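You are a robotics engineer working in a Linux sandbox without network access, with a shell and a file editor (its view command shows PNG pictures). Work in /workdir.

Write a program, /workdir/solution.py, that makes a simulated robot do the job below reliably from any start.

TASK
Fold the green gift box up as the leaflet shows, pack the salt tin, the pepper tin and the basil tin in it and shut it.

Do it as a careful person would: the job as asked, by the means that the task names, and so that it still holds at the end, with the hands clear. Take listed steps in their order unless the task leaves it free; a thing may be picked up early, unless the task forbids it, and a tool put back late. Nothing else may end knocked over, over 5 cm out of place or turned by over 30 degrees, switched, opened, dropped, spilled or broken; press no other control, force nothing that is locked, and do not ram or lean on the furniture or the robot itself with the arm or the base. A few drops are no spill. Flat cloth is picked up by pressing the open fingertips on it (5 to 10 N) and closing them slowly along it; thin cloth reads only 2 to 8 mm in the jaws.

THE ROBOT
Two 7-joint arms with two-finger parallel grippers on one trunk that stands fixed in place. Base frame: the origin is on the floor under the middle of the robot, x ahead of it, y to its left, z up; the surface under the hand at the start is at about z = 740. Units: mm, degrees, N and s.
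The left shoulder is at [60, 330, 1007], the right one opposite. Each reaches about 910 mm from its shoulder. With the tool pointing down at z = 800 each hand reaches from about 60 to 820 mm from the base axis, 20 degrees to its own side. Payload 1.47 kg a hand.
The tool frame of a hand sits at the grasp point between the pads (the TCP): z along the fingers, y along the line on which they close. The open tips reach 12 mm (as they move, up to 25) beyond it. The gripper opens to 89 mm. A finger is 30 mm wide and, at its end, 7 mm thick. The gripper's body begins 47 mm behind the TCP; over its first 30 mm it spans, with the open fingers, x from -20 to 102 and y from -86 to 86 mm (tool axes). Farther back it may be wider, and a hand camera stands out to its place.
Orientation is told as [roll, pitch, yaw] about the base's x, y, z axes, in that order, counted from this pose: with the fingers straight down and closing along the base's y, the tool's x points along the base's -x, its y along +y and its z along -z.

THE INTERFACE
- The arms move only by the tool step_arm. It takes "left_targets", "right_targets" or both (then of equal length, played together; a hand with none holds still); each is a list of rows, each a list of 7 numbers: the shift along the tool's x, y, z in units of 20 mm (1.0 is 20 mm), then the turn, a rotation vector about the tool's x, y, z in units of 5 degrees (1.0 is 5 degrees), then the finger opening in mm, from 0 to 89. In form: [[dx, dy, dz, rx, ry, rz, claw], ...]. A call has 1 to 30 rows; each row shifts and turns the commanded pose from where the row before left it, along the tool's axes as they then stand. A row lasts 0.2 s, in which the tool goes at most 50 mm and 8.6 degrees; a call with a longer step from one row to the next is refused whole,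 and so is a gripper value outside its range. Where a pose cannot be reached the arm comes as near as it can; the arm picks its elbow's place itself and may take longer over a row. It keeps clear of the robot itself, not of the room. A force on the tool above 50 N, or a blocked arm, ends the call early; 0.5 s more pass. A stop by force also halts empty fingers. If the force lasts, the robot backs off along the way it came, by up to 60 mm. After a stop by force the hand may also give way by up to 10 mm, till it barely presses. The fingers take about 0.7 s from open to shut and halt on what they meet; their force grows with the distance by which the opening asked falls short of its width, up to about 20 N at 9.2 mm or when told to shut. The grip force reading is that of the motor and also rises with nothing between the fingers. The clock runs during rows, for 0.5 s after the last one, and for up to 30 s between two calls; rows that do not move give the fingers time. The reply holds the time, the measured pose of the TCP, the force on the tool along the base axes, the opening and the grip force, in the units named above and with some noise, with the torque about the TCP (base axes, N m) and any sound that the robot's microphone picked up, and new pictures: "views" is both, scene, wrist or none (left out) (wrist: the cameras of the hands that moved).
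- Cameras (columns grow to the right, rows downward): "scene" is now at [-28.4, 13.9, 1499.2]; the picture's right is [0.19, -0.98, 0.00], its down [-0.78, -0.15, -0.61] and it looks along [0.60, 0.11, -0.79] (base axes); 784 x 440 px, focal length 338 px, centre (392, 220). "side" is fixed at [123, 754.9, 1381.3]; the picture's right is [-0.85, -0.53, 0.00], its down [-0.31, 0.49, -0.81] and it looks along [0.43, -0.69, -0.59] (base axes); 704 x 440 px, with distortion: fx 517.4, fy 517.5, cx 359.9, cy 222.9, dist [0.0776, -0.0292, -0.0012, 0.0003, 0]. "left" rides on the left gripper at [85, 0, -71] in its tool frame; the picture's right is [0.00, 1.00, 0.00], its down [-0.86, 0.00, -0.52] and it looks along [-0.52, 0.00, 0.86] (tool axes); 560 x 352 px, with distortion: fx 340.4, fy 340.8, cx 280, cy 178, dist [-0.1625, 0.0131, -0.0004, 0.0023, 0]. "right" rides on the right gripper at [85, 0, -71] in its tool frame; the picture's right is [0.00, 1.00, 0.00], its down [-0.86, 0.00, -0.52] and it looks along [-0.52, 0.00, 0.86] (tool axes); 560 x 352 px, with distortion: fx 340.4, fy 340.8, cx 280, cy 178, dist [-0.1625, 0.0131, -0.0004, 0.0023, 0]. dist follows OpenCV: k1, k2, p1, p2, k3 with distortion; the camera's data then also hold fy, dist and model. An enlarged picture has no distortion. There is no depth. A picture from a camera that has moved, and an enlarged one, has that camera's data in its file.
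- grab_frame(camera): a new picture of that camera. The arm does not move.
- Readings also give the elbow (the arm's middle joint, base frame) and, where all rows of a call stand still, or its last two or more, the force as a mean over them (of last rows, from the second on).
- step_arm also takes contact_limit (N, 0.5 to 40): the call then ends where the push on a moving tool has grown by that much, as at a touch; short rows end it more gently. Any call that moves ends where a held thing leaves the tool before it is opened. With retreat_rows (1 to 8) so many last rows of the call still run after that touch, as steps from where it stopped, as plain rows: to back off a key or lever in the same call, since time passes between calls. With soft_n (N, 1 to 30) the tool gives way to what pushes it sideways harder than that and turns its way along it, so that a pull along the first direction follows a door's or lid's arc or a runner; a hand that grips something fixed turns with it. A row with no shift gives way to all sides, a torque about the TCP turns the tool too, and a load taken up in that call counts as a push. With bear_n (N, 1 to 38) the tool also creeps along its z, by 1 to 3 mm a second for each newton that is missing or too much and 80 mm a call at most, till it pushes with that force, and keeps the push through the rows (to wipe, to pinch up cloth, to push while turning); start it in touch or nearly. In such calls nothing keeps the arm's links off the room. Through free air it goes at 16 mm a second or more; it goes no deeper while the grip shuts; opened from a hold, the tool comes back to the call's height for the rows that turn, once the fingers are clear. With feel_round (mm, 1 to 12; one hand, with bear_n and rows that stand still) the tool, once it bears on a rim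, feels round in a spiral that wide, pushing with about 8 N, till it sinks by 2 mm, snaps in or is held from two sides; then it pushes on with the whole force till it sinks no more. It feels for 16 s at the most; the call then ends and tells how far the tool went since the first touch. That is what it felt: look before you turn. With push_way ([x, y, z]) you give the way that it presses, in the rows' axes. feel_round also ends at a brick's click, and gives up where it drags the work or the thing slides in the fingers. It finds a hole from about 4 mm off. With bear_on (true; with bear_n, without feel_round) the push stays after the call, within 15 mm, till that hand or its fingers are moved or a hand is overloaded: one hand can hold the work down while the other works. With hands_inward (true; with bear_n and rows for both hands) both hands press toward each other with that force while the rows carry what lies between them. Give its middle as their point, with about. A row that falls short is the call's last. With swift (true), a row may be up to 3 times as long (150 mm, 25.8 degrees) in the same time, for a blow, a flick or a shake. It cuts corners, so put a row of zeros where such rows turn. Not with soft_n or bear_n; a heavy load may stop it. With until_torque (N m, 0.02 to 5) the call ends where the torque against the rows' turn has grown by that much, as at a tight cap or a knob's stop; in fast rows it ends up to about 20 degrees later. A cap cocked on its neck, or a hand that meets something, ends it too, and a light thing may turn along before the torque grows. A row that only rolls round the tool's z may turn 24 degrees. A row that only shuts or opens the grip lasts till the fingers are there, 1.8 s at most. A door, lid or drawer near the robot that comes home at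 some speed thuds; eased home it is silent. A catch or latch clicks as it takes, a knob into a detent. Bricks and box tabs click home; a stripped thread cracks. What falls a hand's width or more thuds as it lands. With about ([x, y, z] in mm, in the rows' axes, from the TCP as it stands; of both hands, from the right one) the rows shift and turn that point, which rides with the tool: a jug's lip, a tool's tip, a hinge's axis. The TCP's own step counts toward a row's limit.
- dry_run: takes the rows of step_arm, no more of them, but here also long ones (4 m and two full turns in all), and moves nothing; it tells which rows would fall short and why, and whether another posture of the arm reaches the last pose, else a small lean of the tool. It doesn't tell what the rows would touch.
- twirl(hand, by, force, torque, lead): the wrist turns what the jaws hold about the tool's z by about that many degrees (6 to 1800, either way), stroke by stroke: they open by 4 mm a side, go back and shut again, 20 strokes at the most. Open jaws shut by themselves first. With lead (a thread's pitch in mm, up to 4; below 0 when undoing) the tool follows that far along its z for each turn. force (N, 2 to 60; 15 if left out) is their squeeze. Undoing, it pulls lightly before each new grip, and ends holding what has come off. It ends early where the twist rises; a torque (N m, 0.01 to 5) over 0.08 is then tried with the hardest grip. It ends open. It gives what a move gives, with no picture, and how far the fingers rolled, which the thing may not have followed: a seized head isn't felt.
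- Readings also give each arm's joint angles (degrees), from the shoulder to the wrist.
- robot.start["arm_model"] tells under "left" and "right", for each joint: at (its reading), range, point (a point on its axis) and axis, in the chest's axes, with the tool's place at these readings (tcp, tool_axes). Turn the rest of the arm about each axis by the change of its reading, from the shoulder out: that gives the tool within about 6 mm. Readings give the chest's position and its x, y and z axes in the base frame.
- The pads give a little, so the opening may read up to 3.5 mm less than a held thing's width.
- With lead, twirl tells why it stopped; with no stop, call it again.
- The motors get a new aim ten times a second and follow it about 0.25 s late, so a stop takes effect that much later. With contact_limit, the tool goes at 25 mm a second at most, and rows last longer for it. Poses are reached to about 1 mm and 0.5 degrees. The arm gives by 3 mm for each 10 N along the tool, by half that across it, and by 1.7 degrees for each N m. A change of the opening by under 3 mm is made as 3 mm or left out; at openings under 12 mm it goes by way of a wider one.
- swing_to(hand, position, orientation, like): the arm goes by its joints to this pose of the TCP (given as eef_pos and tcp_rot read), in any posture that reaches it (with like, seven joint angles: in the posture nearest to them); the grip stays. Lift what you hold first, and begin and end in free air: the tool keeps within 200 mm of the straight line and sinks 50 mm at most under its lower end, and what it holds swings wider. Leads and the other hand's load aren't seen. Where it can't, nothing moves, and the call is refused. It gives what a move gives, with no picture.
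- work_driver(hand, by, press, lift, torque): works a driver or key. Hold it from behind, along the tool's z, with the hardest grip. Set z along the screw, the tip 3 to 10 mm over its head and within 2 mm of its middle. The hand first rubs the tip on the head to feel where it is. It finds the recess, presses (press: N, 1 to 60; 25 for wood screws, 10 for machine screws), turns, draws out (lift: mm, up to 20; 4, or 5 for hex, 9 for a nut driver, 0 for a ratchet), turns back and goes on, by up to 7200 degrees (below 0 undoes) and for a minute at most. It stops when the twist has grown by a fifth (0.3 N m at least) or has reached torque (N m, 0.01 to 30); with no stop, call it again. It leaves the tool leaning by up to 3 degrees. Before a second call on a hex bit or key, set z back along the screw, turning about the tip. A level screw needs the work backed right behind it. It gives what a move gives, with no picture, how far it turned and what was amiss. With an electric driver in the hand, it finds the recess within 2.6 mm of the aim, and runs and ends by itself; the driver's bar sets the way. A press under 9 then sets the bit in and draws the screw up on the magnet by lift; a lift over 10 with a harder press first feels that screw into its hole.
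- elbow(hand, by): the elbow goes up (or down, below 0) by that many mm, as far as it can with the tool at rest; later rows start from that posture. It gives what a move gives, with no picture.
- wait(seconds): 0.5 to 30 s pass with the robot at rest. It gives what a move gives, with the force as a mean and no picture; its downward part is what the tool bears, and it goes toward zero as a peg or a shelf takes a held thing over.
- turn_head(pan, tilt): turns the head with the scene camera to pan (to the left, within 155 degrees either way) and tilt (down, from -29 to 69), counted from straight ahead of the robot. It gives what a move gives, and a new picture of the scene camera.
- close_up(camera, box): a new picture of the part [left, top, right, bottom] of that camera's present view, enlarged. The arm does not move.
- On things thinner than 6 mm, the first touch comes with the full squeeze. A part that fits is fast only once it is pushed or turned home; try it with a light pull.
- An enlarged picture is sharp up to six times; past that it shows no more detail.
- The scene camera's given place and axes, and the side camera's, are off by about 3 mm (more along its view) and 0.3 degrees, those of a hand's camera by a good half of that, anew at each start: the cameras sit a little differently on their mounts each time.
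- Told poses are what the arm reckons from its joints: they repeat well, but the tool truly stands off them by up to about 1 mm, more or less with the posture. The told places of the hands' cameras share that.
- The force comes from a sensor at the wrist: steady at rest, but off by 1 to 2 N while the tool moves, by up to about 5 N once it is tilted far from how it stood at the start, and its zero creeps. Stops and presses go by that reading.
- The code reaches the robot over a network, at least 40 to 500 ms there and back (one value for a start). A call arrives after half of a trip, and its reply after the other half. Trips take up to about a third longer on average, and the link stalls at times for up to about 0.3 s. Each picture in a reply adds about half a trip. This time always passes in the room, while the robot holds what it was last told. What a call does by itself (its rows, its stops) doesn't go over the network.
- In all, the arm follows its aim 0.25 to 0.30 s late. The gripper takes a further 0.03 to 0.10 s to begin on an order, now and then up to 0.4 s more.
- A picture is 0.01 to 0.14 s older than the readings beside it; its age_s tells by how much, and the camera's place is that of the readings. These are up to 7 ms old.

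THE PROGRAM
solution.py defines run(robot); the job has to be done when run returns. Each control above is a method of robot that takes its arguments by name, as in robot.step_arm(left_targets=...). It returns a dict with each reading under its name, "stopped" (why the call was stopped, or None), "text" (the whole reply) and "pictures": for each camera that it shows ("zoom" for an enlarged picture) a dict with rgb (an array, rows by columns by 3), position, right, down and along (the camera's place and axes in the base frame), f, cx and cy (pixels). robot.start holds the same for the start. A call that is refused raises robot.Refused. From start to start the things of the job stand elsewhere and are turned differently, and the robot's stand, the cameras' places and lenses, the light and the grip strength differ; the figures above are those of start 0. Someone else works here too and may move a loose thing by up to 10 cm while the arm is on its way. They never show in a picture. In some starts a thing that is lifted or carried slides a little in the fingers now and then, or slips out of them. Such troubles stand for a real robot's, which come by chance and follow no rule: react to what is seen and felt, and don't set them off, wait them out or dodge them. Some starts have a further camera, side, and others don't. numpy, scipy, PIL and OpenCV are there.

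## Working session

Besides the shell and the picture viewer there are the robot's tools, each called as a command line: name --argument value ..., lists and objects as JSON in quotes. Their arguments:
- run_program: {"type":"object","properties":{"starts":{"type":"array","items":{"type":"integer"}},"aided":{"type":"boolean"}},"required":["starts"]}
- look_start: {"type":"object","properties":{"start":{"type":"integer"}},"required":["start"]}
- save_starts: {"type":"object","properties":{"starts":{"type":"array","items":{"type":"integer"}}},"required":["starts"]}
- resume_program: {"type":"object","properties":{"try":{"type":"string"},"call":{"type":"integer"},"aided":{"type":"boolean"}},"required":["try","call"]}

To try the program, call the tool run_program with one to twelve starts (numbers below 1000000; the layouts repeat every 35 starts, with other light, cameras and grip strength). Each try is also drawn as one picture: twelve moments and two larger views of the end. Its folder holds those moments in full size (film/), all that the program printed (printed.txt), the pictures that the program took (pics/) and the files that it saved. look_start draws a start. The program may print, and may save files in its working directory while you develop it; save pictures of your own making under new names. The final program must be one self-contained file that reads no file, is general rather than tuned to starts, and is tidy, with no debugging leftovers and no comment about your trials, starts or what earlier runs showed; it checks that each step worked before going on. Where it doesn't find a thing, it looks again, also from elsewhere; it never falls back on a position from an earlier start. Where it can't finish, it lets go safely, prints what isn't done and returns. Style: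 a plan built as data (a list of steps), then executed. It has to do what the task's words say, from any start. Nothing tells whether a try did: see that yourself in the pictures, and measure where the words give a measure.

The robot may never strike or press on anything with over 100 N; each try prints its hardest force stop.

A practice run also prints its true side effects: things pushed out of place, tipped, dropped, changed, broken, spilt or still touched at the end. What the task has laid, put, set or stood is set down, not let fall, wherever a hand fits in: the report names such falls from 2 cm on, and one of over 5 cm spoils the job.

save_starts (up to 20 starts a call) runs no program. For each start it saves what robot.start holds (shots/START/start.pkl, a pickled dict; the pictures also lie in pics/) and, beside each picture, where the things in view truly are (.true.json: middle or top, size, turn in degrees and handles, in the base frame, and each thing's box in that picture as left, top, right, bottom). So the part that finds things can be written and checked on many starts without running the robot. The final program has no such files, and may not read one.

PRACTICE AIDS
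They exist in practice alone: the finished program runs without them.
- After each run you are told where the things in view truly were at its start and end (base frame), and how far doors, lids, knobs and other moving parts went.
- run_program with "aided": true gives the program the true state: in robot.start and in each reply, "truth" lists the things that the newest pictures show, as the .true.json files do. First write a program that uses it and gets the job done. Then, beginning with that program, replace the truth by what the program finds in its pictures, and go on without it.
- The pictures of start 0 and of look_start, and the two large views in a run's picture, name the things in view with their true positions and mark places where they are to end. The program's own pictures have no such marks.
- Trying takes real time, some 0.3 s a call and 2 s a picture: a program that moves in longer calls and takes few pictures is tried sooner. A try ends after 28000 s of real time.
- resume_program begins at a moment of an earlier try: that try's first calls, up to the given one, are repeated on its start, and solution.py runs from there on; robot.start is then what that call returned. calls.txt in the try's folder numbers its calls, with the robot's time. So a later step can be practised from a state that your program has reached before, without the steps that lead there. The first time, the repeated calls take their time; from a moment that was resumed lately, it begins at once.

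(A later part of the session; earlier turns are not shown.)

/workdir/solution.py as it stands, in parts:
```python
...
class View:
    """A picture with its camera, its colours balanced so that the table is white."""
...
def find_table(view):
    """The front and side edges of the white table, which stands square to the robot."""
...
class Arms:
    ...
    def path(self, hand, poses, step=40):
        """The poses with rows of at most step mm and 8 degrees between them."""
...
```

```bash
cd /workdir; cat src/d_job.py; cat src/h_plan.py; cat dev/build.py
```

```text
# ---------------------------------------------------------------- what is known of the job

def angle_limits(name):
    return {"lid": (-45, 100), "tuck": (-10, 90)}.get(name, (-10, 115))


class Job:
    """The arms, and the state of the table, the box and the tins as last seen."""

    def __init__(self, robot):
        self.arms = Arms(robot)
        self.head = None
        self.head_error = np.zeros(3), np.eye(3)
        self.calibrated = False
        self.drawings = []
        self.table = self.place = None
        self.angles = dict.fromkeys(PANELS, 0.0)
        self.loose = set()
        self.overbend = {}
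        self.latched = set()
        self.tins = {}
        self.packed = {}

    def side(self, hand):
        return Side(hand, self.place)

    def other_tins(self, tin):
        """The places of the tins on the table, this one aside."""
        return [place for name, place in self.tins.items() if name != tin and name not in self.packed]

    def head_view(self, points):
        """An enlarged picture from the head that takes in the points."""
        pixels = self.head.project(np.asarray(points, float))
        low, high = np.maximum(pixels.min(0), 0), np.minimum(pixels.max(0), self.head.size)
        reply = self.arms.call("close_up", camera="scene", box=[int(edge) for edge in (*low, *high)])
        return View(reply["pictures"]["zoom"], *self.head_error)

    def hand_view(self, hand):
        self.arms.wait(0.5)
        return View(self.arms.call("grab_frame", camera=hand)["pictures"][hand])

    def table_view(self):
        front, left, right = self.table
        return self.head_view([(x, y, TABLE_Z) for x in (front - 70, front + 560) for y in (left + 30, right - 30)])

    def box_view(self, place):
        frames = panel_frames(place, self.angles)
        corners = np.vstack([PANELS[name].outline @ turn.T + shift for name, (turn, shift) in frames.items()])
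        return self.head_view(np.vstack([corners + (50, 50, 40), corners - (50, 50, 0)]))

    def other_views(self):
        """Pictures of the table from the hands' cameras, for what the head does not see."""
        for x, y, hand in itertools.product((330, 560), (60, 300), HANDS):
            self.arms.move(hand, Pose(vec(x, -SIGN[hand] * y, TABLE_Z + 300), from_rpy(0, 0, -SIGN[hand] * 10), 89))
            view = self.hand_view(hand)
            self.arms.rest(hand)
            yield view

    def sightings(self):
        """Views of the box, each with a rough place: where it was, then wherever it turns up."""
        if self.place:
            yield self.box_view(self.place), self.place
        for _ in range(2):
            place = search_box(self.table_view(), self.table, self.angles)
            yield self.box_view(place), place
        for view in self.other_views():
            yield view, search_box(view, self.table, self.angles)

    def look(self, moved=()):
        """Measures the box's place and the creases just moved; other loose ones may have crept."""
        self.loose |= set(moved)
        free = {name: angle_limits(name) if name in moved else (angle - 12, angle + 12)
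                for name, angle in self.angles.items() if name in self.loose}
        for view, rough in self.sightings():
            match = BoxMatch(view, self.drawings)
            place, angles = fit_box(match, rough, self.angles, free)
            if match.agreement(place, angles) > 0.6 and apart(place, rough) < 40:
                self.place, self.angles = place, angles
                return
        raise Trouble("the box is not seen as expected")

    def find_tins(self, tins):
        """Finds tins on the table; those that are hidden are sought with the hands' cameras."""
        view = self.table_view()
        for tin in tins:
            place = spot_tin(view, tin, *self.table.area)
            if place:
                around = place.points(TIN_CORNERS * (4, 2.3, 1))
                place = fit_tin(self.head_view(around), tin, place)
            self.tins[tin] = place or self.seek_tin(tin)

    def seek_tin(self, tin):
        for view in self.other_views():
            place = spot_tin(view, tin, *self.table.area)
            place = place and fit_tin(view, tin, place)
            if place:
                return place
        raise Trouble(f"the {tin} tin is nowhere on the table")

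    def top_angle(self, name, first, goal):
        """How far to bend a crease: a set angle at first, then more by what it fell short."""
        if name in self.overbend and self.angles[name] > 0.7 * goal:
            first = self.overbend[name] + (goal - self.angles[name]) / 0.6
        self.overbend[name] = min(first, 168)
        return self.overbend[name]


def survey(job):
    arms = job.arms
    arms.rest(*HANDS)
    job.head = View(arms.call("turn_head", pan=0, tilt=54)["pictures"]["scene"])
    job.table = find_table(job.head_view([(x, y, TABLE_Z) for x in (210, 840) for y in (-550, 550)]))
    job.look()
    job.find_tins(TINS)


def calibrate(job):
    """Takes the head camera's mounting error out.

    Each hand's camera sees the flat blank from two opposite sides, which cancels its own
    error; the head camera is then shifted and turned till it agrees with their mean.
    """
    arms, seen = job.arms, []
    for hand in HANDS:
        for yaws in ((0,), (90, 180)):
            for yaw in yaws:
                axes = from_rpy(0, 0, -SIGN[hand] * yaw)
                arms.move(hand, Pose(job.place.points((0, 25, 225)) + axes[:, 0] * 70, axes, 0), loose=True)
            seen.append(fit_box(BoxMatch(job.hand_view(hand)), job.place, job.angles, {})[0])
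        arms.rest(hand)
    job.look()
    true = Place(*np.mean(seen, 0))
    if np.ptp(seen, axis=0).max() > 16 or apart(true, job.place) > 22:
        raise Trouble("the cameras disagree about the blank")
    turn = turn_about(Z, true.yaw - job.place.yaw)
    shift = true.origin + turn @ (job.head.position - job.place.origin) - job.head.position
    error = true.origin - job.place.origin
    job.table = Table(*(job.table + error[[0, 1, 1]]))
    job.head_error, job.place, job.calibrated = (shift, turn), true, True
    behind = [(job.table.front + x, y, TABLE_Z) for x in (450, 900) for y in (-450, 450)]
    job.drawings = find_drawings(job.head_view(behind), job.table)


# ---------------------------------------------------------------- the plan

Step = namedtuple("Step", "name action check arguments before_retry", defaults=[(), ()])
TRIES = 5


def stands(ranges):
    """A check that looks whether each named crease stands within its (low, high) angles."""
    def check(job, *_):
        job.look(ranges)
        return all(low <= job.angles[name] <= high for name, (low, high) in ranges.items())
    return check


def ears_stand(job, hand):
    return stands({f"{hand} {wall} ear": EAR_RANGE for wall in ("front", "back")})(job)


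def side_creased(job, hand):
    job.look([f"{hand} {part}" for part in ("outer", "top", "inner")])
    return job.angles[f"{hand} outer"] > 35


def side_latched(job, hand):
    if hand in job.latched:
        job.look(["lid"])
    else:
        side_creased(job, hand)
    return hand in job.latched


def packing(tin, slot):
    return Step(f"pack the {tin} tin", pack_tin, tin_packed, (tin, slot))


def sliding(tin, slot, slant=29):
    return Step(f"slide the {tin} tin to {slot} mm from the middle", slide_tin, tin_slid, (tin, slot, slant))


GATHER = [sliding("basil", 0), sliding("pepper", 41), sliding("salt", -41)]
REOPEN = Step("open the lid again", open_lid, stands({"lid": (-45, 0)}), (RIGHT,))
PLAN = [
    Step("find the blank and the tins", survey, lambda job: len(job.tins) == len(TINS)),
    Step("move tins out of the way", make_room, room_made),
    Step("turn the blank square", shift_blank, blank_placed, ("flat",)),
    Step("check the head camera against the hands'", calibrate, lambda job: job.calibrated),
    Step("pull the blank to the edge", shift_blank, blank_placed, ("edge",)),
    Step("fold the front wall up", fold_front, stands({"front": (76, 105)})),
    Step("fold the back wall up", fold_back, stands({"back": (72, 100), "lid": (-45, 45)})),
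    Step("fold the left ears in", fold_ears, ears_stand, (LEFT,)),
    Step("fold the right ears in", fold_ears, ears_stand, (RIGHT,)),
    Step("fold the right side up", crease_side, side_creased, (RIGHT,)),
    Step("fold the left side up and latch it", latch_first_side, side_latched, (LEFT,)),
    Step("open the lid wide", bend_lid_back, stands({"lid": (-30, -8)}), (RIGHT,)),
    Step("latch the right side", latch_second_side, side_latched, (RIGHT,)),
    Step("fold the lid's right wing", fold_wing, stands({"right wing": (85, 110)}), (RIGHT,)),
    Step("fold the lid's left wing", fold_wing, stands({"left wing": (85, 110)}), (LEFT,)),
    Step("fold the tuck flap", fold_tuck, stands({"tuck": (50, 90), "lid": (-45, 0)}), (RIGHT,)),
    packing("salt", -25),
    sliding("salt", -55, slant=8),
    packing("pepper", 25),
    sliding("pepper", 55, slant=8),
    packing("basil", 0),
    *GATHER,
    Step("shut the lid", shut_lid, stands({"lid": (86, 100), "tuck": (-10, 90)}), (LEFT,), (REOPEN, *GATHER)),
]


def let_go(arms):
    """Sets down or lets go of whatever is held, and draws the hands back along their fingers."""
    for hand in HANDS:
        arms.aim[hand] = aim = arms.measured(hand, arms.aim[hand].gap)
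        holding = arms.gap(hand) > aim.gap + ONE_CARD[0]
        if holding and arms.gap(hand) > ONE_TIN[0]:
            arms.shift(hand, Z * (TABLE_Z + 20 - aim.point[2]), contact_limit=3, loose=True)
        if holding:
            arms.grip(hand, arms.opening[hand])
    for hand in HANDS:
        if arms.aim[hand].point[2] < TABLE_Z + 260:
            arms.move(hand, arms.aim[hand].backed(85), step=15, loose=True)


def worked(job, step):
    """Takes the hands clear and checks a step; None where that cannot be seen."""
    for _ in range(2):
        try:
            job.arms.rest(*HANDS)
            return step.check(job, *step.arguments)
        except Trouble as trouble:
            print(f"Could not check '{step.name}': {trouble}")
    return None


def carry_out(job, step):
    """Does a step, and again from what is then seen, till its check holds."""
    for attempt in range(TRIES):
        if attempt and not all(carry_out(job, repair) for repair in step.before_retry):
            break
        try:
            step.action(job, *step.arguments)
        except Trouble as trouble:
            print(f"Trouble in '{step.name}': {trouble}")
            with contextlib.suppress(Trouble):
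                let_go(job.arms)
        outcome = worked(job, step)
        if outcome is None or outcome:
            return bool(outcome)
    return False


def run(robot):
    job = Job(robot)
    for number, step in enumerate(PLAN):
        if not carry_out(job, step):
            print("Not done: " + "; ".join(left.name for left in PLAN[number:]))
            return
    print("The box is folded, packed and shut.")
"""build.py            final program
build.py dev [LAST]                dev hook, from the start
build.py dev LAST RUN FIRST        dev hook, resumed at step FIRST of RUN (prints the call to resume from)"""
import sys, glob, pickle
s = "".join(open(f).read() for f in sorted(glob.glob("/workdir/src/*.py")))
a = sys.argv[1:]
if a:
    if len(a) > 1: s += f"\nLAST = {a[1]}\n"
    if len(a) > 2:
        d = glob.glob(f"/workdir/runs/{a[2]}*")[0]
        call, st = pickle.load(open(d + "/states.pkl", "rb"))[int(a[3])]
        s += f"FIRST, OFFSET, STATE = {a[3]}, {call}, {st!r}\n"; print("resume", d.split("/")[-1], call)
    s += open("/workdir/dev/hook.py").read()
open("/workdir/solution.py", "w").write(s); compile(s, "solution.py", "exec")
```

```bash
cd /workdir; cat src/a_geom.py; cat src/b_sight.py
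```

```text
"""Folds the green gift box as its leaflet shows, packs the three tins in it and shuts it.

Units are mm, degrees and N. The box frame has its origin under the middle of the box's
floor: u runs to the right, v toward the lid and z up. Creased card springs back to about
0.6 of the angle it was bent to, so every flap is bent well past its place.
"""
import contextlib
import itertools
import re
from collections import namedtuple

import cv2
import numpy as np
from scipy.spatial.transform import Rotation

TABLE_Z = 740.0
CARD = 2.6
LEFT, RIGHT = "left", "right"
HANDS = (LEFT, RIGHT)
SIGN = {LEFT: -1, RIGHT: 1}
OTHER = {LEFT: RIGHT, RIGHT: LEFT}
X, Y, Z = np.eye(3)
TOOL_DOWN = np.diag([-1.0, 1.0, -1.0])


class Trouble(Exception):
    """A move or a look did not go as planned."""


# ---------------------------------------------------------------- geometry

def vec(*values):
    return np.array(values, float)


def sin(angle):
    return np.sin(np.radians(angle))


def cos(angle):
    return np.cos(np.radians(angle))


def tan(angle):
    return np.tan(np.radians(angle))


def norm(vector):
    return float(np.linalg.norm(vector))


def apart(place, other):
    return norm(place.origin - other.origin)


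def wrap(angle, period=360):
    return (angle + period / 2) % period - period / 2


def span(start, end, step):
    """Values from start to end, both included, at most step apart."""
    return np.linspace(start, end, int(np.ceil(abs(end - start) / step)) + 1)


def turn_about(axis, angle):
    return cv2.Rodrigues(np.asarray(axis, float) * np.radians(angle) / norm(axis))[0]


def from_rpy(roll, pitch, yaw):
    return Rotation.from_euler("xyz", [roll, pitch, yaw], degrees=True).as_matrix() @ TOOL_DOWN


def to_rpy(axes):
    return Rotation.from_matrix(axes @ TOOL_DOWN).as_euler("xyz", degrees=True).tolist()


def tool_axes(along, camera_side):
    """Tool axes with the fingers along a direction and the hand's camera toward another."""
    z = along / norm(along)
    x = camera_side - z * (camera_side @ z)
    x = x / norm(x)
    return np.c_[x, np.cross(z, x), z]


def tip_reach(gap):
    """How far the fingertips stand beyond the TCP at an opening."""
    return float(np.interp(gap, [0, 10, 20, 40, 60, 75, 89], [24.6, 25.2, 25.3, 24.2, 21.3, 17.6, 12.3]))


class Place(namedtuple("Place", "x y yaw")):
    """Where a thing lies on the table. The box at yaw 0 has its front wall toward the robot."""

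    @property
    def origin(self):
        return vec(self.x, self.y, TABLE_Z)

    @property
    def axes(self):
        return turn_about(Z, self.yaw - 90)

    def points(self, local):
        return self.origin + np.asarray(local, float) @ self.axes.T

    def local(self, points):
        return (np.asarray(points, float) - self.origin) @ self.axes


# ---------------------------------------------------------------- the blank and the tins

Panel = namedtuple("Panel", "parent hinge axis outline")


def blank_panels():
    """The panels of the flat blank, parents first; each turns inward about its hinge."""
    def whole(half):
        return half + [(-u, v) for u, v in half[::-1]]

    panels = {
        "floor": (None, (0, 0), (1, 0), whole([(88.3, -54), (88.3, 54)])),
        "front": ("floor", (0, -54), (-1, 0), whole([(4, -107.5), (10, -116.5), (85, -116.5), (85, -54)])),
        "back": ("floor", (0, 54), (1, 0), whole([(85, 54), (85, 117)])),
        "lid": ("back", (0, 117), (1, 0), whole([(77, 117), (77, 222)])),
        "tuck": ("lid", (0, 222), (1, 0), whole([(72, 222), (72, 258), (66, 272), (52, 278)])),
    }
    ear = [(85, 56.5), (134.5, 56.5), (134.5, 98.5), (109, 112.5), (85, 114)]
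    wing = [(77, 120), (88, 122), (100, 129), (112, 140), (130, 164), (130, 196), (77, 215)]
    for side, sign in SIGN.items():
        for name, parent, hinge, outline in (
                ("front ear", "front", 85, [(u, -v) for u, v in ear]),
                ("back ear", "back", 85, ear),
                ("outer", "floor", 88.3, [(88.3, -55), (151.3, -55), (151.3, 55), (88.3, 55)]),
                ("top", f"{side} outer", 151.3, [(151.3, -55), (158.2, -55), (158.2, 55), (151.3, 55)]),
                ("inner", f"{side} top", 158.2, [(158.2, -51), (219.5, -48), (219.5, 48), (158.2, 51)]),
                ("wing", "lid", 77, wing)):
            panels[f"{side} {name}"] = (parent, (sign * hinge, 0), (0, -sign),
                                        [(sign * u, v) for u, v in outline])
    result = {}
    for name, (parent, hinge, axis, outline) in panels.items():
        corners = np.c_[np.array(outline, float), np.full(len(outline), CARD / 2)]
        if np.cross(corners, np.roll(corners, -1, 0))[:, 2].sum() < 0:
            corners = corners[::-1]
        result[name] = Panel(parent, vec(*hinge, CARD / 2), vec(*axis, 0), corners)
    return result


def cut_edges(name):
    """Which edges of a panel are cut, and so show the brown core, rather than creased."""
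    outline = PANELS[name].outline
    middles = (outline + np.roll(outline, -1, 0)) / 2
    cut = np.ones(len(outline), bool)
    for other, panel in PANELS.items():
        if other == name or panel.parent == name:
            cut &= np.linalg.norm(np.cross(middles - panel.hinge, panel.axis), axis=1) > 0.5
    return cut


def panel_frames(place, angles):
    """The turn and shift that take each panel from the flat blank to the base frame."""
    frames = {}
    for name, panel in PANELS.items():
        turn, shift = frames.get(panel.parent, (place.axes, place.origin))
        if angles.get(name):
            fold = turn_about(panel.axis, angles[name])
            turn, shift = turn @ fold, shift + turn @ (panel.hinge - fold @ panel.hinge)
        frames[name] = turn, shift
    return frames


PANELS = blank_panels()
CUT = {name: cut_edges(name) for name in PANELS}
BLANK_RIM = np.vstack([np.linspace(a, b, int(norm(b - a) / 12) + 2) for panel in PANELS.values()
                       for a, b in zip(panel.outline, np.roll(panel.outline, -1, 0))])
TINS = ("salt", "pepper", "basil")
TIN_SIZE = vec(40, 70, 18)
TIN_CORNERS = np.array([(u, v, z) for u in (-.5, .5) for v in (-.5, .5) for z in (0, 1)]) * TIN_SIZE


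# ---------------------------------------------------------------- sight

def ramp(values, low, high):
    return np.clip((values - low) / (high - low), 0, 1)


def level_grid(xs, ys, z):
    return np.stack(np.meshgrid(xs, ys, [z], indexing="ij"), -1)[:, :, 0]


class View:
    """A picture with its camera, its colours balanced so that the table is white."""

    def __init__(self, picture, shift=(0, 0, 0), turn=np.eye(3)):
        self.position = np.array(picture["position"], float) + shift
        self.axes = turn @ np.c_[picture["right"], picture["down"], picture["along"]]
        self.focal = vec(picture["f"], picture.get("fy", picture["f"]))
        self.centre = vec(picture["cx"], picture["cy"])
        self.bend = picture.get("dist", (0, 0))[:2]
        rgb = cv2.GaussianBlur(picture["rgb"].astype(np.float32), (0, 0), 0.8) + 4
        pixels = rgb[::4, ::4].reshape(-1, 3)
        low, high = np.percentile(pixels[:, 2], (70, 90))
        pixels = pixels[(pixels[:, 2] >= low) & (pixels[:, 2] <= high)]
        self.rgb = rgb / np.median(pixels, 0)
        self.size = rgb.shape[1::-1]

    def project(self, points):
        local = (points - self.position) @ self.axes
        flat = local[..., :2] / np.maximum(local[..., 2:], 1)
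        r2 = np.minimum((flat ** 2).sum(-1, keepdims=True), 2)
        return flat * (1 + self.bend[0] * r2 + self.bend[1] * r2 ** 2) * self.focal + self.centre

    def sample(self, image, points):
        return cv2.remap(image, (self.project(points) - 0.5).astype(np.float32), None, cv2.INTER_LINEAR)

    def from_above(self, image, xs, ys, z=TABLE_Z):
        """The image laid on a level plane: rows follow xs and columns ys."""
        return self.sample(image, level_grid(xs, ys, z))

    def polygon(self, points):
        return np.round((self.project(points) - 0.5) * 16).astype(np.int32)

    def green(self):
        r, g, b = cv2.split(self.rgb)
        return ramp(1 - r / g, 0.07, 0.22) * ramp(b / g, 0.2, 0.35) * (1 - ramp(b / g, 0.97, 1.05))

    def brown(self):
        r, g, b = cv2.split(self.rgb)
        return ramp(1 - b / r, 0.12, 0.28) * ramp(r / g, 0.9, 1.05)

    def dark(self):
        return 1 - ramp(self.rgb.max(2), 0.2, 0.35)

    def tin_colour(self, tin):
        r, g, b = cv2.split(self.rgb)
        if tin == "salt":
            return ramp(b / np.maximum(r / 1.1, g), 1.12, 1.35) * ramp(b / r, 1.15, 1.4) * ramp(b, 0.15, 0.25)
        if tin == "pepper":
            return ramp(r / np.maximum(g, b), 1.2, 1.6) * ramp(b / g, 0.68, 0.85) * ramp(r, 0.1, 0.18)
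        return ramp(g / b, 1.35, 1.8) * ramp(r / g, 0.95, 1.05) * ramp(g, 0.12, 0.2)


def climb(score, values, moves, rounds, passes=4):
    """Coordinate search. A move is a direction in the values; a round is (step, reach in steps)."""
    values = np.array(values, float)
    best = score(values)
    for step, reach in rounds:
        for _ in range(passes):
            before = best
            for move in moves:
                start = values
                for k in (*range(-reach, 0), *range(1, reach + 1)):
                    tried = start + move * step * k
                    result = score(tried)
                    if result > best:
                        best, values = result, tried
            if best == before:
                break
    return values, best


class BoxMatch:
    """Scores a drawing of the box against the green faces and brown cut edges in a picture."""

    def __init__(self, view, ignored=()):
        self.view = view
        green, brown, dark = view.green(), view.brown(), view.dark()
        self.green = green
        face = np.maximum(2 * green - 1, np.maximum(brown, dark) - 1).astype(np.float32)
        for outline in ignored:
            cv2.fillPoly(face, [view.polygon(outline)], 0, shift=4)
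        self.face = cv2.GaussianBlur(face, (0, 0), 1.5)
        self.edge = (self.face + 6 * cv2.GaussianBlur(brown, (0, 0), 1.5) - 0.5).astype(np.float32)

    def draw(self, place, angles):
        view, canvas, layers = self.view, np.zeros(self.green.shape, np.uint8), []
        for name, (turn, shift) in panel_frames(place, angles).items():
            corners = PANELS[name].outline @ turn.T + shift
            depth = np.inf if name == "floor" else norm(corners.mean(0) - view.position)
            layers.append((depth, name, corners, turn[:, 2]))
        for _, name, corners, normal in sorted(layers, key=lambda layer: -layer[0]):
            sight = view.position - corners
            half = normal * np.copysign(CARD / 2, sight[0] @ normal)
            near, far = view.polygon(np.array([corners + half, corners - half]))
            facing = (np.cross(np.roll(corners, -1, 0) - corners, normal) * sight).sum(1) > 0
            cv2.fillPoly(canvas, [near], 1, shift=4)
            for i in np.flatnonzero(facing):
                j = (i + 1) % len(near)
                cv2.fillConvexPoly(canvas, np.array([near[i], near[j], far[j], far[i]]),
                                   2 if CUT[name][i] else 1, shift=4)
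        return canvas

    def score(self, place, angles):
        canvas = self.draw(place, angles)
        return float(np.vdot(self.face, canvas == 1) + np.vdot(self.edge, canvas == 2))

    def agreement(self, place, angles):
        """How much greener the picture is just inside the drawing's outline than just outside it."""
        body = (self.draw(place, angles) > 0).astype(np.uint8)
        size = np.sqrt(body.sum())
        depth = (cv2.distanceTransform(body, cv2.DIST_L2, 3) - cv2.distanceTransform(1 - body, cv2.DIST_L2, 3))
        inside, outside = ((sign * depth > 0.015 * size) & (sign * depth < 0.06 * size) for sign in (1, -1))
        if size < 40 or not outside.any():
            return 0.0
        return float(self.green[inside].mean() - self.green[outside].mean())


def fit_box(match, place, angles, free):
    """Refines the box's place, and the angles named in free within their (low, high) limits."""
    names = list(free)
    low, high = np.array([free[name] for name in names]).reshape(-1, 2).T

    def score(values):
        if (values[3:] < low).any() or (values[3:] > high).any():
            return -np.inf
        return match.score(Place(*values[:3]), {**angles, **dict(zip(names, values[3:]))})

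    unit = np.eye(3 + len(names))
    slides, folds = [unit[0], unit[1], unit[2] * 0.5], list(unit[3:] * 1.5)
    chained = [folds[i] - folds[names.index(PANELS[name].parent)] for i, name in enumerate(names)
               if PANELS[name].parent in names and PANELS[name].axis[0]]
    sways = [unit[0] + folds[names.index("lid")] / 2] if "lid" in names else []
    values = [*place, *np.clip([angles[name] for name in names], low, high)]
    values, _ = climb(score, values, slides, ((4, 3), (1.5, 2)))
    values, _ = climb(score, values, folds + chained, ((2, 60),), passes=2)
    values, _ = climb(score, values, sways, ((2, 6),), passes=1)
    values, _ = climb(score, values, slides + folds + chained + sways, ((1.5, 3), (0.6, 2), (0.25, 1)))
    return Place(*values[:3]), {**angles, **dict(zip(names, values[3:]))}


def search_box(view, table, angles):
    """Finds the box's outline anywhere on the table, at any yaw."""
    xs, ys = np.arange(-150, 1250, 5.0), np.arange(-900, 900, 5.0)
    seen = view.from_above(2 * view.green() - 1, xs, ys).astype(np.float32)
    seen[xs > table.front + 600] = 0
    best, middle = (-np.inf, None), vec(table.front + 200, 0, TABLE_Z)
    for yaw in range(-180, 180, 4):
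        pattern = np.zeros((141, 141), np.float32)
        for name, (turn, shift) in panel_frames(Place(*middle[:2], yaw), angles).items():
            rays = PANELS[name].outline @ turn.T + shift - view.position
            shadow = view.position + rays * (TABLE_Z - view.position[2]) / rays[:, 2:] - middle
            cv2.fillPoly(pattern, [np.round(shadow[:, 1::-1] / 5 + 70).astype(np.int32)], 1)
        _, score, _, (column, row) = cv2.minMaxLoc(cv2.matchTemplate(seen, pattern, cv2.TM_CCORR))
        if score > best[0]:
            best = score, Place(xs[row + 70], ys[column + 70], yaw)
    return best[1]


class Table(namedtuple("Table", "front left right")):
    """The table's edges, and the places on it where the box is worked on."""

    @property
    def area(self):
        """The middle of the part that the hands reach, and how far that goes along u and v."""
        return Place(self.front + 255, (self.left + self.right) / 2, 0), ((self.left - self.right) / 2 + 10, 265)

    @property
    def work(self):
        return Place(490, (self.left + self.right) / 4, 0)

    @property
    def flat(self):
        """Where the flat lid stays well short of the leaflet."""
        return self.work._replace(x=min(self.work.x, self.front + 150))

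    @property
    def edge(self):
        """Where the front wall juts out, so that a finger gets under it."""
        return self.work._replace(x=self.front + 81)


def find_table(view):
    """The front and side edges of the white table, which stands square to the robot."""
    xs, ys = np.arange(200, 700, 1.0), np.arange(-620, 620, 2.0)
    blue = np.log(view.from_above(view.rgb[..., 2].copy(), xs, ys) + 0.02)
    blue = np.ma.masked_where(view.from_above(view.green(), xs, ys) > 0.3, blue)
    along = np.ma.median(blue[:, abs(ys) < 270], 1).filled(0)
    rise = int(np.argmax((along[16:] - along[:-16])[:280])) + 8
    top = np.median(along[rise + 25:rise + 45])
    front = xs[rise + 25 - np.argmax(along[rise + 25::-1] < top - 0.1)]
    across = np.ma.median(blue[(xs > front + 15) & (xs < front + 200)], 0).filled(0)
    fall, middles = across[:-8] - across[8:], ys[4:-4]
    left = middles[np.argmax(np.where(middles > 200, fall, -9))]
    right = middles[np.argmin(np.where(middles < -200, fall, 9))]
    return Table(front, left, right)


def find_drawings(view, table):
    """The outlines of the leaflet's green drawings, where the head sees them on the table's plane."""
    xs, ys = table.front + np.arange(450, 900, 2.0), np.arange(-450, 450, 2.0)
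    green = cv2.dilate(np.uint8(view.from_above(view.green(), xs, ys) > 0.3), np.ones((3, 3)))
    contours, _ = cv2.findContours(green, cv2.RETR_EXTERNAL, cv2.CHAIN_APPROX_SIMPLE)
    return [np.array([(xs[row], ys[column], TABLE_Z) for column, row in contour[:, 0]]) for contour in contours]


def spot_tin(view, tin, middle, reach, floor=0.0):
    """The middle of the strongest patch of a tin's colour within reach (u, v) of a place, or None."""
    grid = level_grid(*[np.arange(-half - 50, half + 50, 2.0) for half in reach], floor + TIN_SIZE[2] / 2)
    seen = view.sample(view.tin_colour(tin), middle.points(grid)) * (abs(grid[..., :2]) <= reach).all(-1)
    weight = cv2.GaussianBlur(seen, (0, 0), 12)
    _, patches = cv2.connectedComponents(np.uint8(weight > weight.max() / 2))
    x, y, _ = middle.points(grid[patches == patches.flat[weight.argmax()]].mean(0))
    return Place(x, y, 0) if weight.max() > 0.02 else None


def fit_tin(view, tin, near, floor=0.0):
    """The place of a tin that lies flat near a spot, found by its coloured rim and sides, or None."""
    colour = view.tin_colour(tin).astype(np.float32)
    evidence = colour - np.float32(0.25) * (view.rgb.min(2) > 0.45)
    corners, label = TIN_CORNERS + Z * floor, TIN_CORNERS[[1, 3, 7, 5]] * (0.8, 0.88, 1) + Z * floor

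    def drawing(values):
        place, canvas = Place(*values), np.zeros(colour.shape, np.uint8)
        cv2.fillConvexPoly(canvas, cv2.convexHull(view.polygon(place.points(corners))), 1, shift=4)
        cv2.fillConvexPoly(canvas, view.polygon(place.points(label)), 2, shift=4)
        return canvas

    def score(values):
        canvas = drawing(values)
        return float(np.vdot(evidence, canvas == 1) + 0.3 * np.vdot(colour, canvas == 2))

    def on_top(image, reach):
        offsets = np.arange(-reach, reach + 1.0)
        return view.from_above(image, near.x + offsets, near.y + offsets, TABLE_Z + floor + TIN_SIZE[2])

    def slid(yaw):
        pattern = on_top(np.float32(drawing((near.x, near.y, yaw)) == 1), 65)
        _, best, _, (column, row) = cv2.minMaxLoc(cv2.matchTemplate(on_top(evidence, 100), pattern, cv2.TM_CCORR))
        return best, (near.x + row - 35, near.y + column - 35, yaw)

    values, _ = climb(score, max(map(slid, range(0, 180, 5)))[1], np.diag([1, 1, 2.0]), ((1.5, 2), (0.5, 2)))
    whole = drawing(values)
    shown = whole * (view.green() < 0.5)
    if (shown > 0).sum() > 0.4 * (whole > 0).sum() and colour[shown == 1].mean() > 0.3:
        return Place(*values)
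    return None
```

```bash
cd /workdir; ls runs/100_start22; cat runs/100_start22/printed.txt; cat runs/100_start22/calls.txt | head -150 | cut -c1-220
```

```text
calls.txt
film
film.png
pics
printed.txt
solution.py
Not done: pull the blank to the edge; fold the front wall up; fold the back wall up; fold the left ears in; fold the right ears in; fold the right side up; fold the left side up and latch it; open the lid wide; latch the right side; fold the lid's right wing; fold the lid's left wing; fold the tuck flap; pack the salt tin; slide the salt tin to -55 mm from the middle; pack the pepper tin; slide the pepper tin to 55 mm from the middle; pack the basil tin; slide the basil tin to 0 mm from the middle; slide the pepper tin to 41 mm from the middle; slide the salt tin to -41 mm from the middle; shut the lid
1 0.9 s step_arm
2 3.0 s step_arm
3 6.9 s swing_to
4 9.0 s step_arm
5 13.6 s swing_to
6 14.9 s turn_head
7 15.2 s close_up
8 15.5 s close_up
9 16.0 s close_up
10 16.5 s close_up
11 16.9 s close_up
12 17.4 s close_up
13 17.9 s close_up
14 18.4 s close_up
15 18.9 s close_up
16 19.3 s close_up
17 19.8 s close_up
18 20.3 s close_up
19 23.6 s step_arm
20 26.5 s step_arm
21 29.5 s step_arm
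22 36.2 s step_arm
23 38.8 s step_arm
24 40.1 s step_arm
25 41.8 s step_arm
26 43.5 s step_arm
27 44.5 s swing_to
28 46.3 s step_arm
29 48.4 s step_arm
30 49.4 s swing_to
31 49.6 s close_up
32 52.3 s step_arm
33 53.5 s wait
34 53.7 s grab_frame
35 57.5 s step_arm
36 60.7 s step_arm
37 61.9 s wait
38 62.1 s grab_frame
39 63.5 s step_arm
40 67.7 s step_arm
41 71.3 s swing_to
42 74.0 s step_arm
43 75.2 s wait
44 75.4 s grab_frame
45 78.8 s step_arm
46 82.0 s step_arm
47 83.2 s wait
48 83.3 s grab_frame
49 85.0 s step_arm
50 89.2 s step_arm
51 92.1 s swing_to
52 92.3 s close_up
53 92.8 s close_up
54 95.7 s step_arm
55 99.0 s step_arm
56 101.9 s step_arm
57 105.9 s step_arm
58 107.2 s step_arm
59 109.0 s step_arm
60 111.3 s step_arm
61 113.1 s swing_to
62 114.9 s step_arm
63 117.8 s step_arm
64 119.6 s swing_to
65 119.8 s close_up
66 123.0 s step_arm
67 126.4 s step_arm
68 129.3 s step_arm
69 134.5 s step_arm
70 135.8 s step_arm
71 137.6 s step_arm
72 139.3 s step_arm
73 140.2 s swing_to
74 142.0 s step_arm
75 144.9 s step_arm
76 146.7 s swing_to
77 146.9 s close_up
78 150.1 s step_arm
79 153.0 s step_arm
80 156.0 s step_arm
81 160.3 s step_arm
82 161.8 s step_arm
83 163.5 s step_arm
84 165.2 s step_arm
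85 166.2 s swing_to
86 167.9 s step_arm
87 170.9 s step_arm
88 172.7 s swing_to
89 172.9 s close_up
90 176.1 s step_arm
91 179.0 s step_arm
92 181.9 s step_arm
93 186.3 s step_arm
94 187.4 s step_arm
95 189.2 s step_arm
96 191.7 s step_arm
97 193.5 s swing_to
98 195.2 s step_arm
99 197.5 s step_arm
100 198.5 s swing_to
101 198.7 s close_up
102 201.8 s step_arm
103 204.8 s step_arm
104 207.7 s step_arm
105 211.9 s step_arm
106 213.1 s step_arm
107 214.9 s step_arm
108 216.8 s step_arm
109 217.8 s swing_to
110 219.5 s step_arm
111 222.5 s step_arm
112 224.3 s swing_to
113 224.5 s close_up
```

View /workdir/runs/100_start22/film.png

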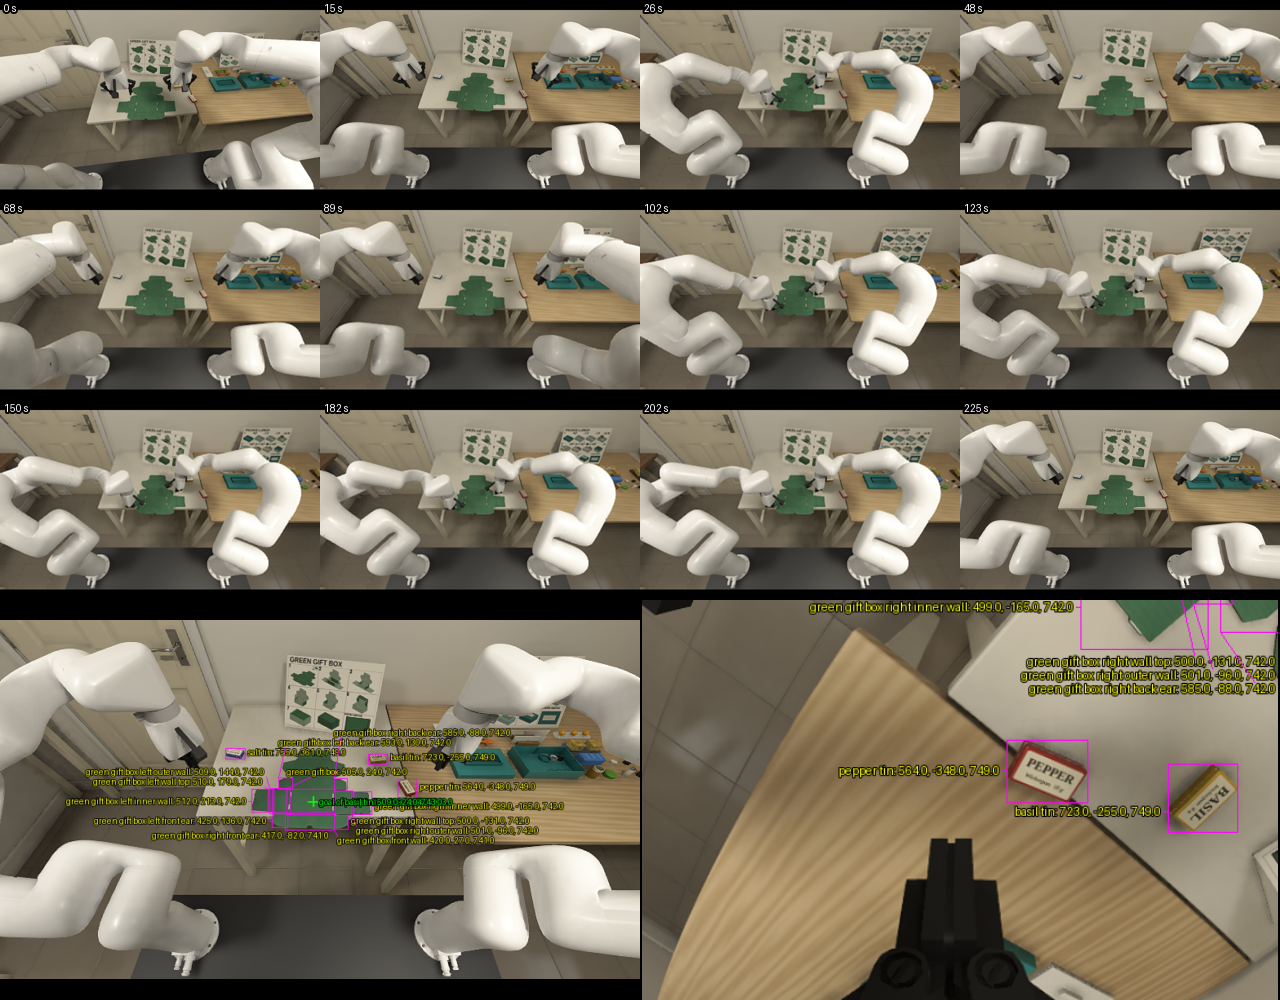

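```bash
cd /workdir; ls runs/100_start22/pics | head -80; cat dev/hook.py
```

```text
000_left.json
000_left.png
000_right.json
000_right.png
000_scene.json
000_scene.png
000_side.json
000_side.png
008_scene.json
008_scene.png
009_zoom.json
009_zoom.png
010_zoom.json
010_zoom.png
011_zoom.json
011_zoom.png
012_zoom.json
012_zoom.png
013_zoom.json
013_zoom.png
014_zoom.json
014_zoom.png
015_zoom.json
015_zoom.png
016_zoom.json
016_zoom.png
017_zoom.json
017_zoom.png
018_zoom.json
018_zoom.png
019_zoom.json
019_zoom.png
020_zoom.json
020_zoom.png
038_zoom.json
038_zoom.png
042_left.json
042_left.png
047_left.json
047_left.png
055_right.json
055_right.png
060_right.json
060_right.png
065_zoom.json
065_zoom.png
066_zoom.json
066_zoom.png
082_zoom.json
082_zoom.png
097_zoom.json
097_zoom.png
112_zoom.json
112_zoom.png
126_zoom.json
126_zoom.png
140_zoom.json
140_zoom.png


# ================================================================ DEV HOOK (never in the final program)
import pickle, time, traceback
FIRST, LAST = globals().get("FIRST", 0), globals().get("LAST", 99)
TRUE_NAMES = {"front": "front wall", "back": "back wall", "lid": "lid", "tuck": "tuck flap"}
for _s in HANDS:
    TRUE_NAMES.update({f"{_s} front ear": f"{_s} front ear", f"{_s} back ear": f"{_s} back ear", f"{_s} outer": f"{_s} outer wall",
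                       f"{_s} top": f"{_s} wall top", f"{_s} inner": f"{_s} inner wall", f"{_s} wing": f"{_s} lid wing"})
SHORT = {n: "".join(w[0] for w in n.split()) if " " in n else n[:2] for n in TRUE_NAMES}
SHORT["lid"] = "LID"
LOG = open("trace.txt", "w")
TRUTH, FRESH, COUNT = {}, set(), [0]
def log(*a): print(*a, file=LOG, flush=True)
def note(rep):
    if rep.get("truth"):
        FRESH.clear()
    for t in rep.get("truth") or []:
        n = t["name"].replace("green gift box ", "").replace("green gift box", "box"); TRUTH[n] = t; FRESH.add(n)
def true_place():
    t = TRUTH.get("box"); return t and Place(*t["centre"][:2], wrap(t["yaw"] + 90))
def true_angles(): return {n: TRUTH[k]["now"] for n, k in TRUE_NAMES.items() if k in TRUTH and "now" in TRUTH[k]}
def r1(v): return np.round(np.array(v, float), 1).tolist()
_call = Arms.call
def call(self, control, **k):
    COUNT[0] += 1
    if COUNT[0] > globals().get("MAX_CALLS", 1100) or (self.reading.get("time_s") or 0) > 2000: raise SystemExit("dev limit")
    try: rep = _call(self, control, **k)
    except Trouble as e:
        log(f"  [{COUNT[0]}] {control} REFUSED {e}"); raise
    note(rep)
    st = [f.name for f in traceback.extract_stack()[:-1] if f.name not in ("call", "play", "move", "run", "carry_out", "worked", "<module>", "shift", "_run_code", "_run_module_as_main")][-2:]
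    hs = [h for h in HANDS if f"{h}_targets" in k or k.get("hand") == h]
    ex = [l[max(0, l.find("(row")):][:110] for l in rep["text"].split("\n") if "short" in l or "heard" in l]
    if control in ("step_arm", "swing_to", "wait", "elbow"):
        ta = true_angles()
        log(f"  [{COUNT[0]}] t={rep.get('time_s')} {'/'.join(st)} " + " ".join(
            f"{h[0].upper()} p={np.round(rep[h+'_eef_pos']).astype(int).tolist()} F={np.round(rep[h+'_wrist_force']).astype(int).tolist()} g={rep[h+'_finger_gap']}" + (f" q={np.round(rep[h+'_joint angles']).astype(int).tolist()}" if hs else "") for h in (hs or HANDS)),
            (rep["stopped"] or "")[:60], *ex, "|", " ".join(f"{SHORT[n]}={a:.{int(n[-3:] in ('top', 'ner', 'ter'))}f}" for n, a in ta.items() if abs(a) > 1.5 and TRUE_NAMES[n] in FRESH),
            ("@%d,%d,%d" % true_place() + ("^%d/%d" % (TRUTH["box"]["centre"][2] - 741, TRUTH["box"]["tilt"]) if TRUTH["box"]["tilt"] or TRUTH["box"]["centre"][2] > 741 else "")) if "box" in FRESH else "")
    else: log(f"  [{COUNT[0]}] {control}", *ex)
    return rep
Arms.call = call
_look = Job.look
LOOKS = []
def look(self, moved=()):
    t0 = time.process_time(); before = (self.place and tuple(self.place), dict(self.angles), set(self.loose))
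    try: _look(self, moved)
    finally:
        tp, ta = true_place(), true_angles()
        LOOKS.append(dict(call=COUNT[0], before=before, moved=list(moved), place=tuple(self.place), angles=dict(self.angles), tp=tp and tuple(tp), ta=ta,
                          err=self.head_error, fresh=set(FRESH)))
        pickle.dump(LOOKS, open("looks.pkl", "wb"))
        log(f"LOOK [{COUNT[0]}] {r1(self.place)} err={tp and r1([self.place.x-tp.x, self.place.y-tp.y, wrap(self.place.yaw-tp.yaw)])}",
            " ".join(f"{SHORT[n]}={self.angles[n]:.0f}/{ta.get(n, np.nan):.0f}{'' if TRUE_NAMES[n] in FRESH else '?'}" for n in TRUE_NAMES if n in self.loose), f"{time.process_time()-t0:.1f}s",
            *([r1(tp.local(TRUTH[t + " tin"]["centre"])[:2]) + [round(wrap(TRUTH[t + " tin"]["yaw"] - tp.yaw, 180))] + ([TRUTH[t + " tin"]["tilt"], TRUTH[t + " tin"]["centre"][2] - 740] if TRUTH[t + " tin"]["tilt"] or TRUTH[t + " tin"]["centre"][2] > 753 else []) for t in TINS] if "tuck" in self.loose else []))
Job.look = look
_fit_tin = fit_tin
def fit_tin(view, tin, near, floor=0.0):
    p = _fit_tin(view, tin, near, floor); t = TRUTH.get(tin + " tin")
    log(f"TIN {tin} {p and r1(p)} err={p and t and r1([p.x-t['centre'][0], p.y-t['centre'][1], wrap(p.yaw-t['yaw'],180)])}")
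    return p
_look_inside = look_inside
def look_inside(job, tins):
    _look_inside(job, tins); tp = true_place()
    log("INSIDE", *[f"{t}={np.round(c).astype(int).tolist()}/{r1(tp.local(TRUTH[t + ' tin']['centre']))}y{wrap(TRUTH[t + ' tin']['yaw'] - tp.yaw, 180):.0f}t{TRUTH[t + ' tin']['tilt']}" for t, c in job.packed.items()])
def run(robot):
    note(robot.start); job = Job(robot)
    if FIRST:
        state = pickle.loads(STATE); job.__dict__.update(state)
        job.table, job.place = Table(*job.table), Place(*job.place); job.tins = {k: v and Place(*v) for k, v in job.tins.items()}
        job.head = View(job.arms.call("grab_frame", camera="scene")["pictures"]["scene"])
        COUNT[0] += OFFSET; job.packed = job.packed if isinstance(job.packed, dict) else {}
        if "experiment" in globals(): return experiment(job)
    states = {}
    for number, step in enumerate(PLAN):
        if not FIRST <= number <= LAST + 1: continue
        st = {k: v for k, v in job.__dict__.items() if k not in ("arms", "head")}
        st.update(table=job.table and tuple(job.table), place=job.place and tuple(job.place), tins={k: v and tuple(v) for k, v in job.tins.items()})
        states[number] = (COUNT[0], pickle.dumps(st)); pickle.dump(states, open("states.pkl", "wb"))
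        if number > LAST: break
        log(f"STEP {number} {step.name} (call {COUNT[0]}) table={job.table and r1(job.table)}")
        if not carry_out(job, step):
            print("Not done:", number, step.name); log("FAILED"); return
    tp = true_place(); log("TINS", [r1(tp.local(TRUTH[t + " tin"]["centre"])) for t in TINS], {SHORT[k]: round(v) for k, v in true_angles().items()})
    log("END", COUNT[0]); print("ok", COUNT[0])
```

```bash
cd /workdir; cat > /tmp/t1.py <<'EOF'
import sys, json, glob, numpy as np, cv2
sys.path.insert(0,'/workdir')
from PIL import Image
import solution as S
def load(p):
    j=json.load(open(p[:-4]+'.json')); j['rgb']=np.array(Image.open(p).convert('RGB')); return j
for r in sorted(glob.glob('runs/100_start*')):
    zs=sorted(glob.glob(r+'/pics/*_zoom.png'))
    j=load(zs[0])
    try:
        v=S.View(j)
    except Exception as e:
        print(j.keys()); raise
    t=S.find_table(v)
    print(r, t)
EOF
python3 /tmp/t1.py; cat runs/100_start22/pics/009_zoom.json
```

```text
runs/100_start20 Table(front=np.float64(337.0), left=np.float64(452.0), right=np.float64(-340.0))
runs/100_start21 Table(front=np.float64(299.0), left=np.float64(388.0), right=np.float64(-402.0))
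runs/100_start22 Table(front=np.float64(443.0), left=np.float64(448.0), right=np.float64(-340.0))
runs/100_start23 Table(front=np.float64(380.0), left=np.float64(486.0), right=np.float64(-298.0))
runs/100_start24 Table(front=np.float64(329.0), left=np.float64(384.0), right=np.float64(-402.0))
runs/100_start25 Table(front=np.float64(385.0), left=np.float64(486.0), right=np.float64(-300.0))
runs/100_start26 Table(front=np.float64(337.0), left=np.float64(340.0), right=np.float64(-446.0))
runs/100_start27 Table(front=np.float64(440.0), left=np.float64(300.0), right=np.float64(-498.0))
runs/100_start28 Table(front=np.float64(390.0), left=np.float64(492.0), right=np.float64(-298.0))
runs/100_start29 Table(front=np.float64(382.0), left=np.float64(432.0), right=np.float64(-352.0))
runs/100_start30 Table(front=np.float64(338.0), left=np.float64(352.0), right=np.float64(-436.0))
runs/100_start31 Table(front=np.float64(449.0), left=np.float64(348.0), right=np.float64(-446.0))
{"position": [-28.9, -0.1, 1496.9], "right": [-0.0014, -1.0, 0.0], "down": [-0.8095, 0.0011, -0.5872], "along": [0.5872, -0.0008, -0.8095], "f": 535.9, "cx": 393.8, "cy": 193.2, "age_s": 0.026}
```

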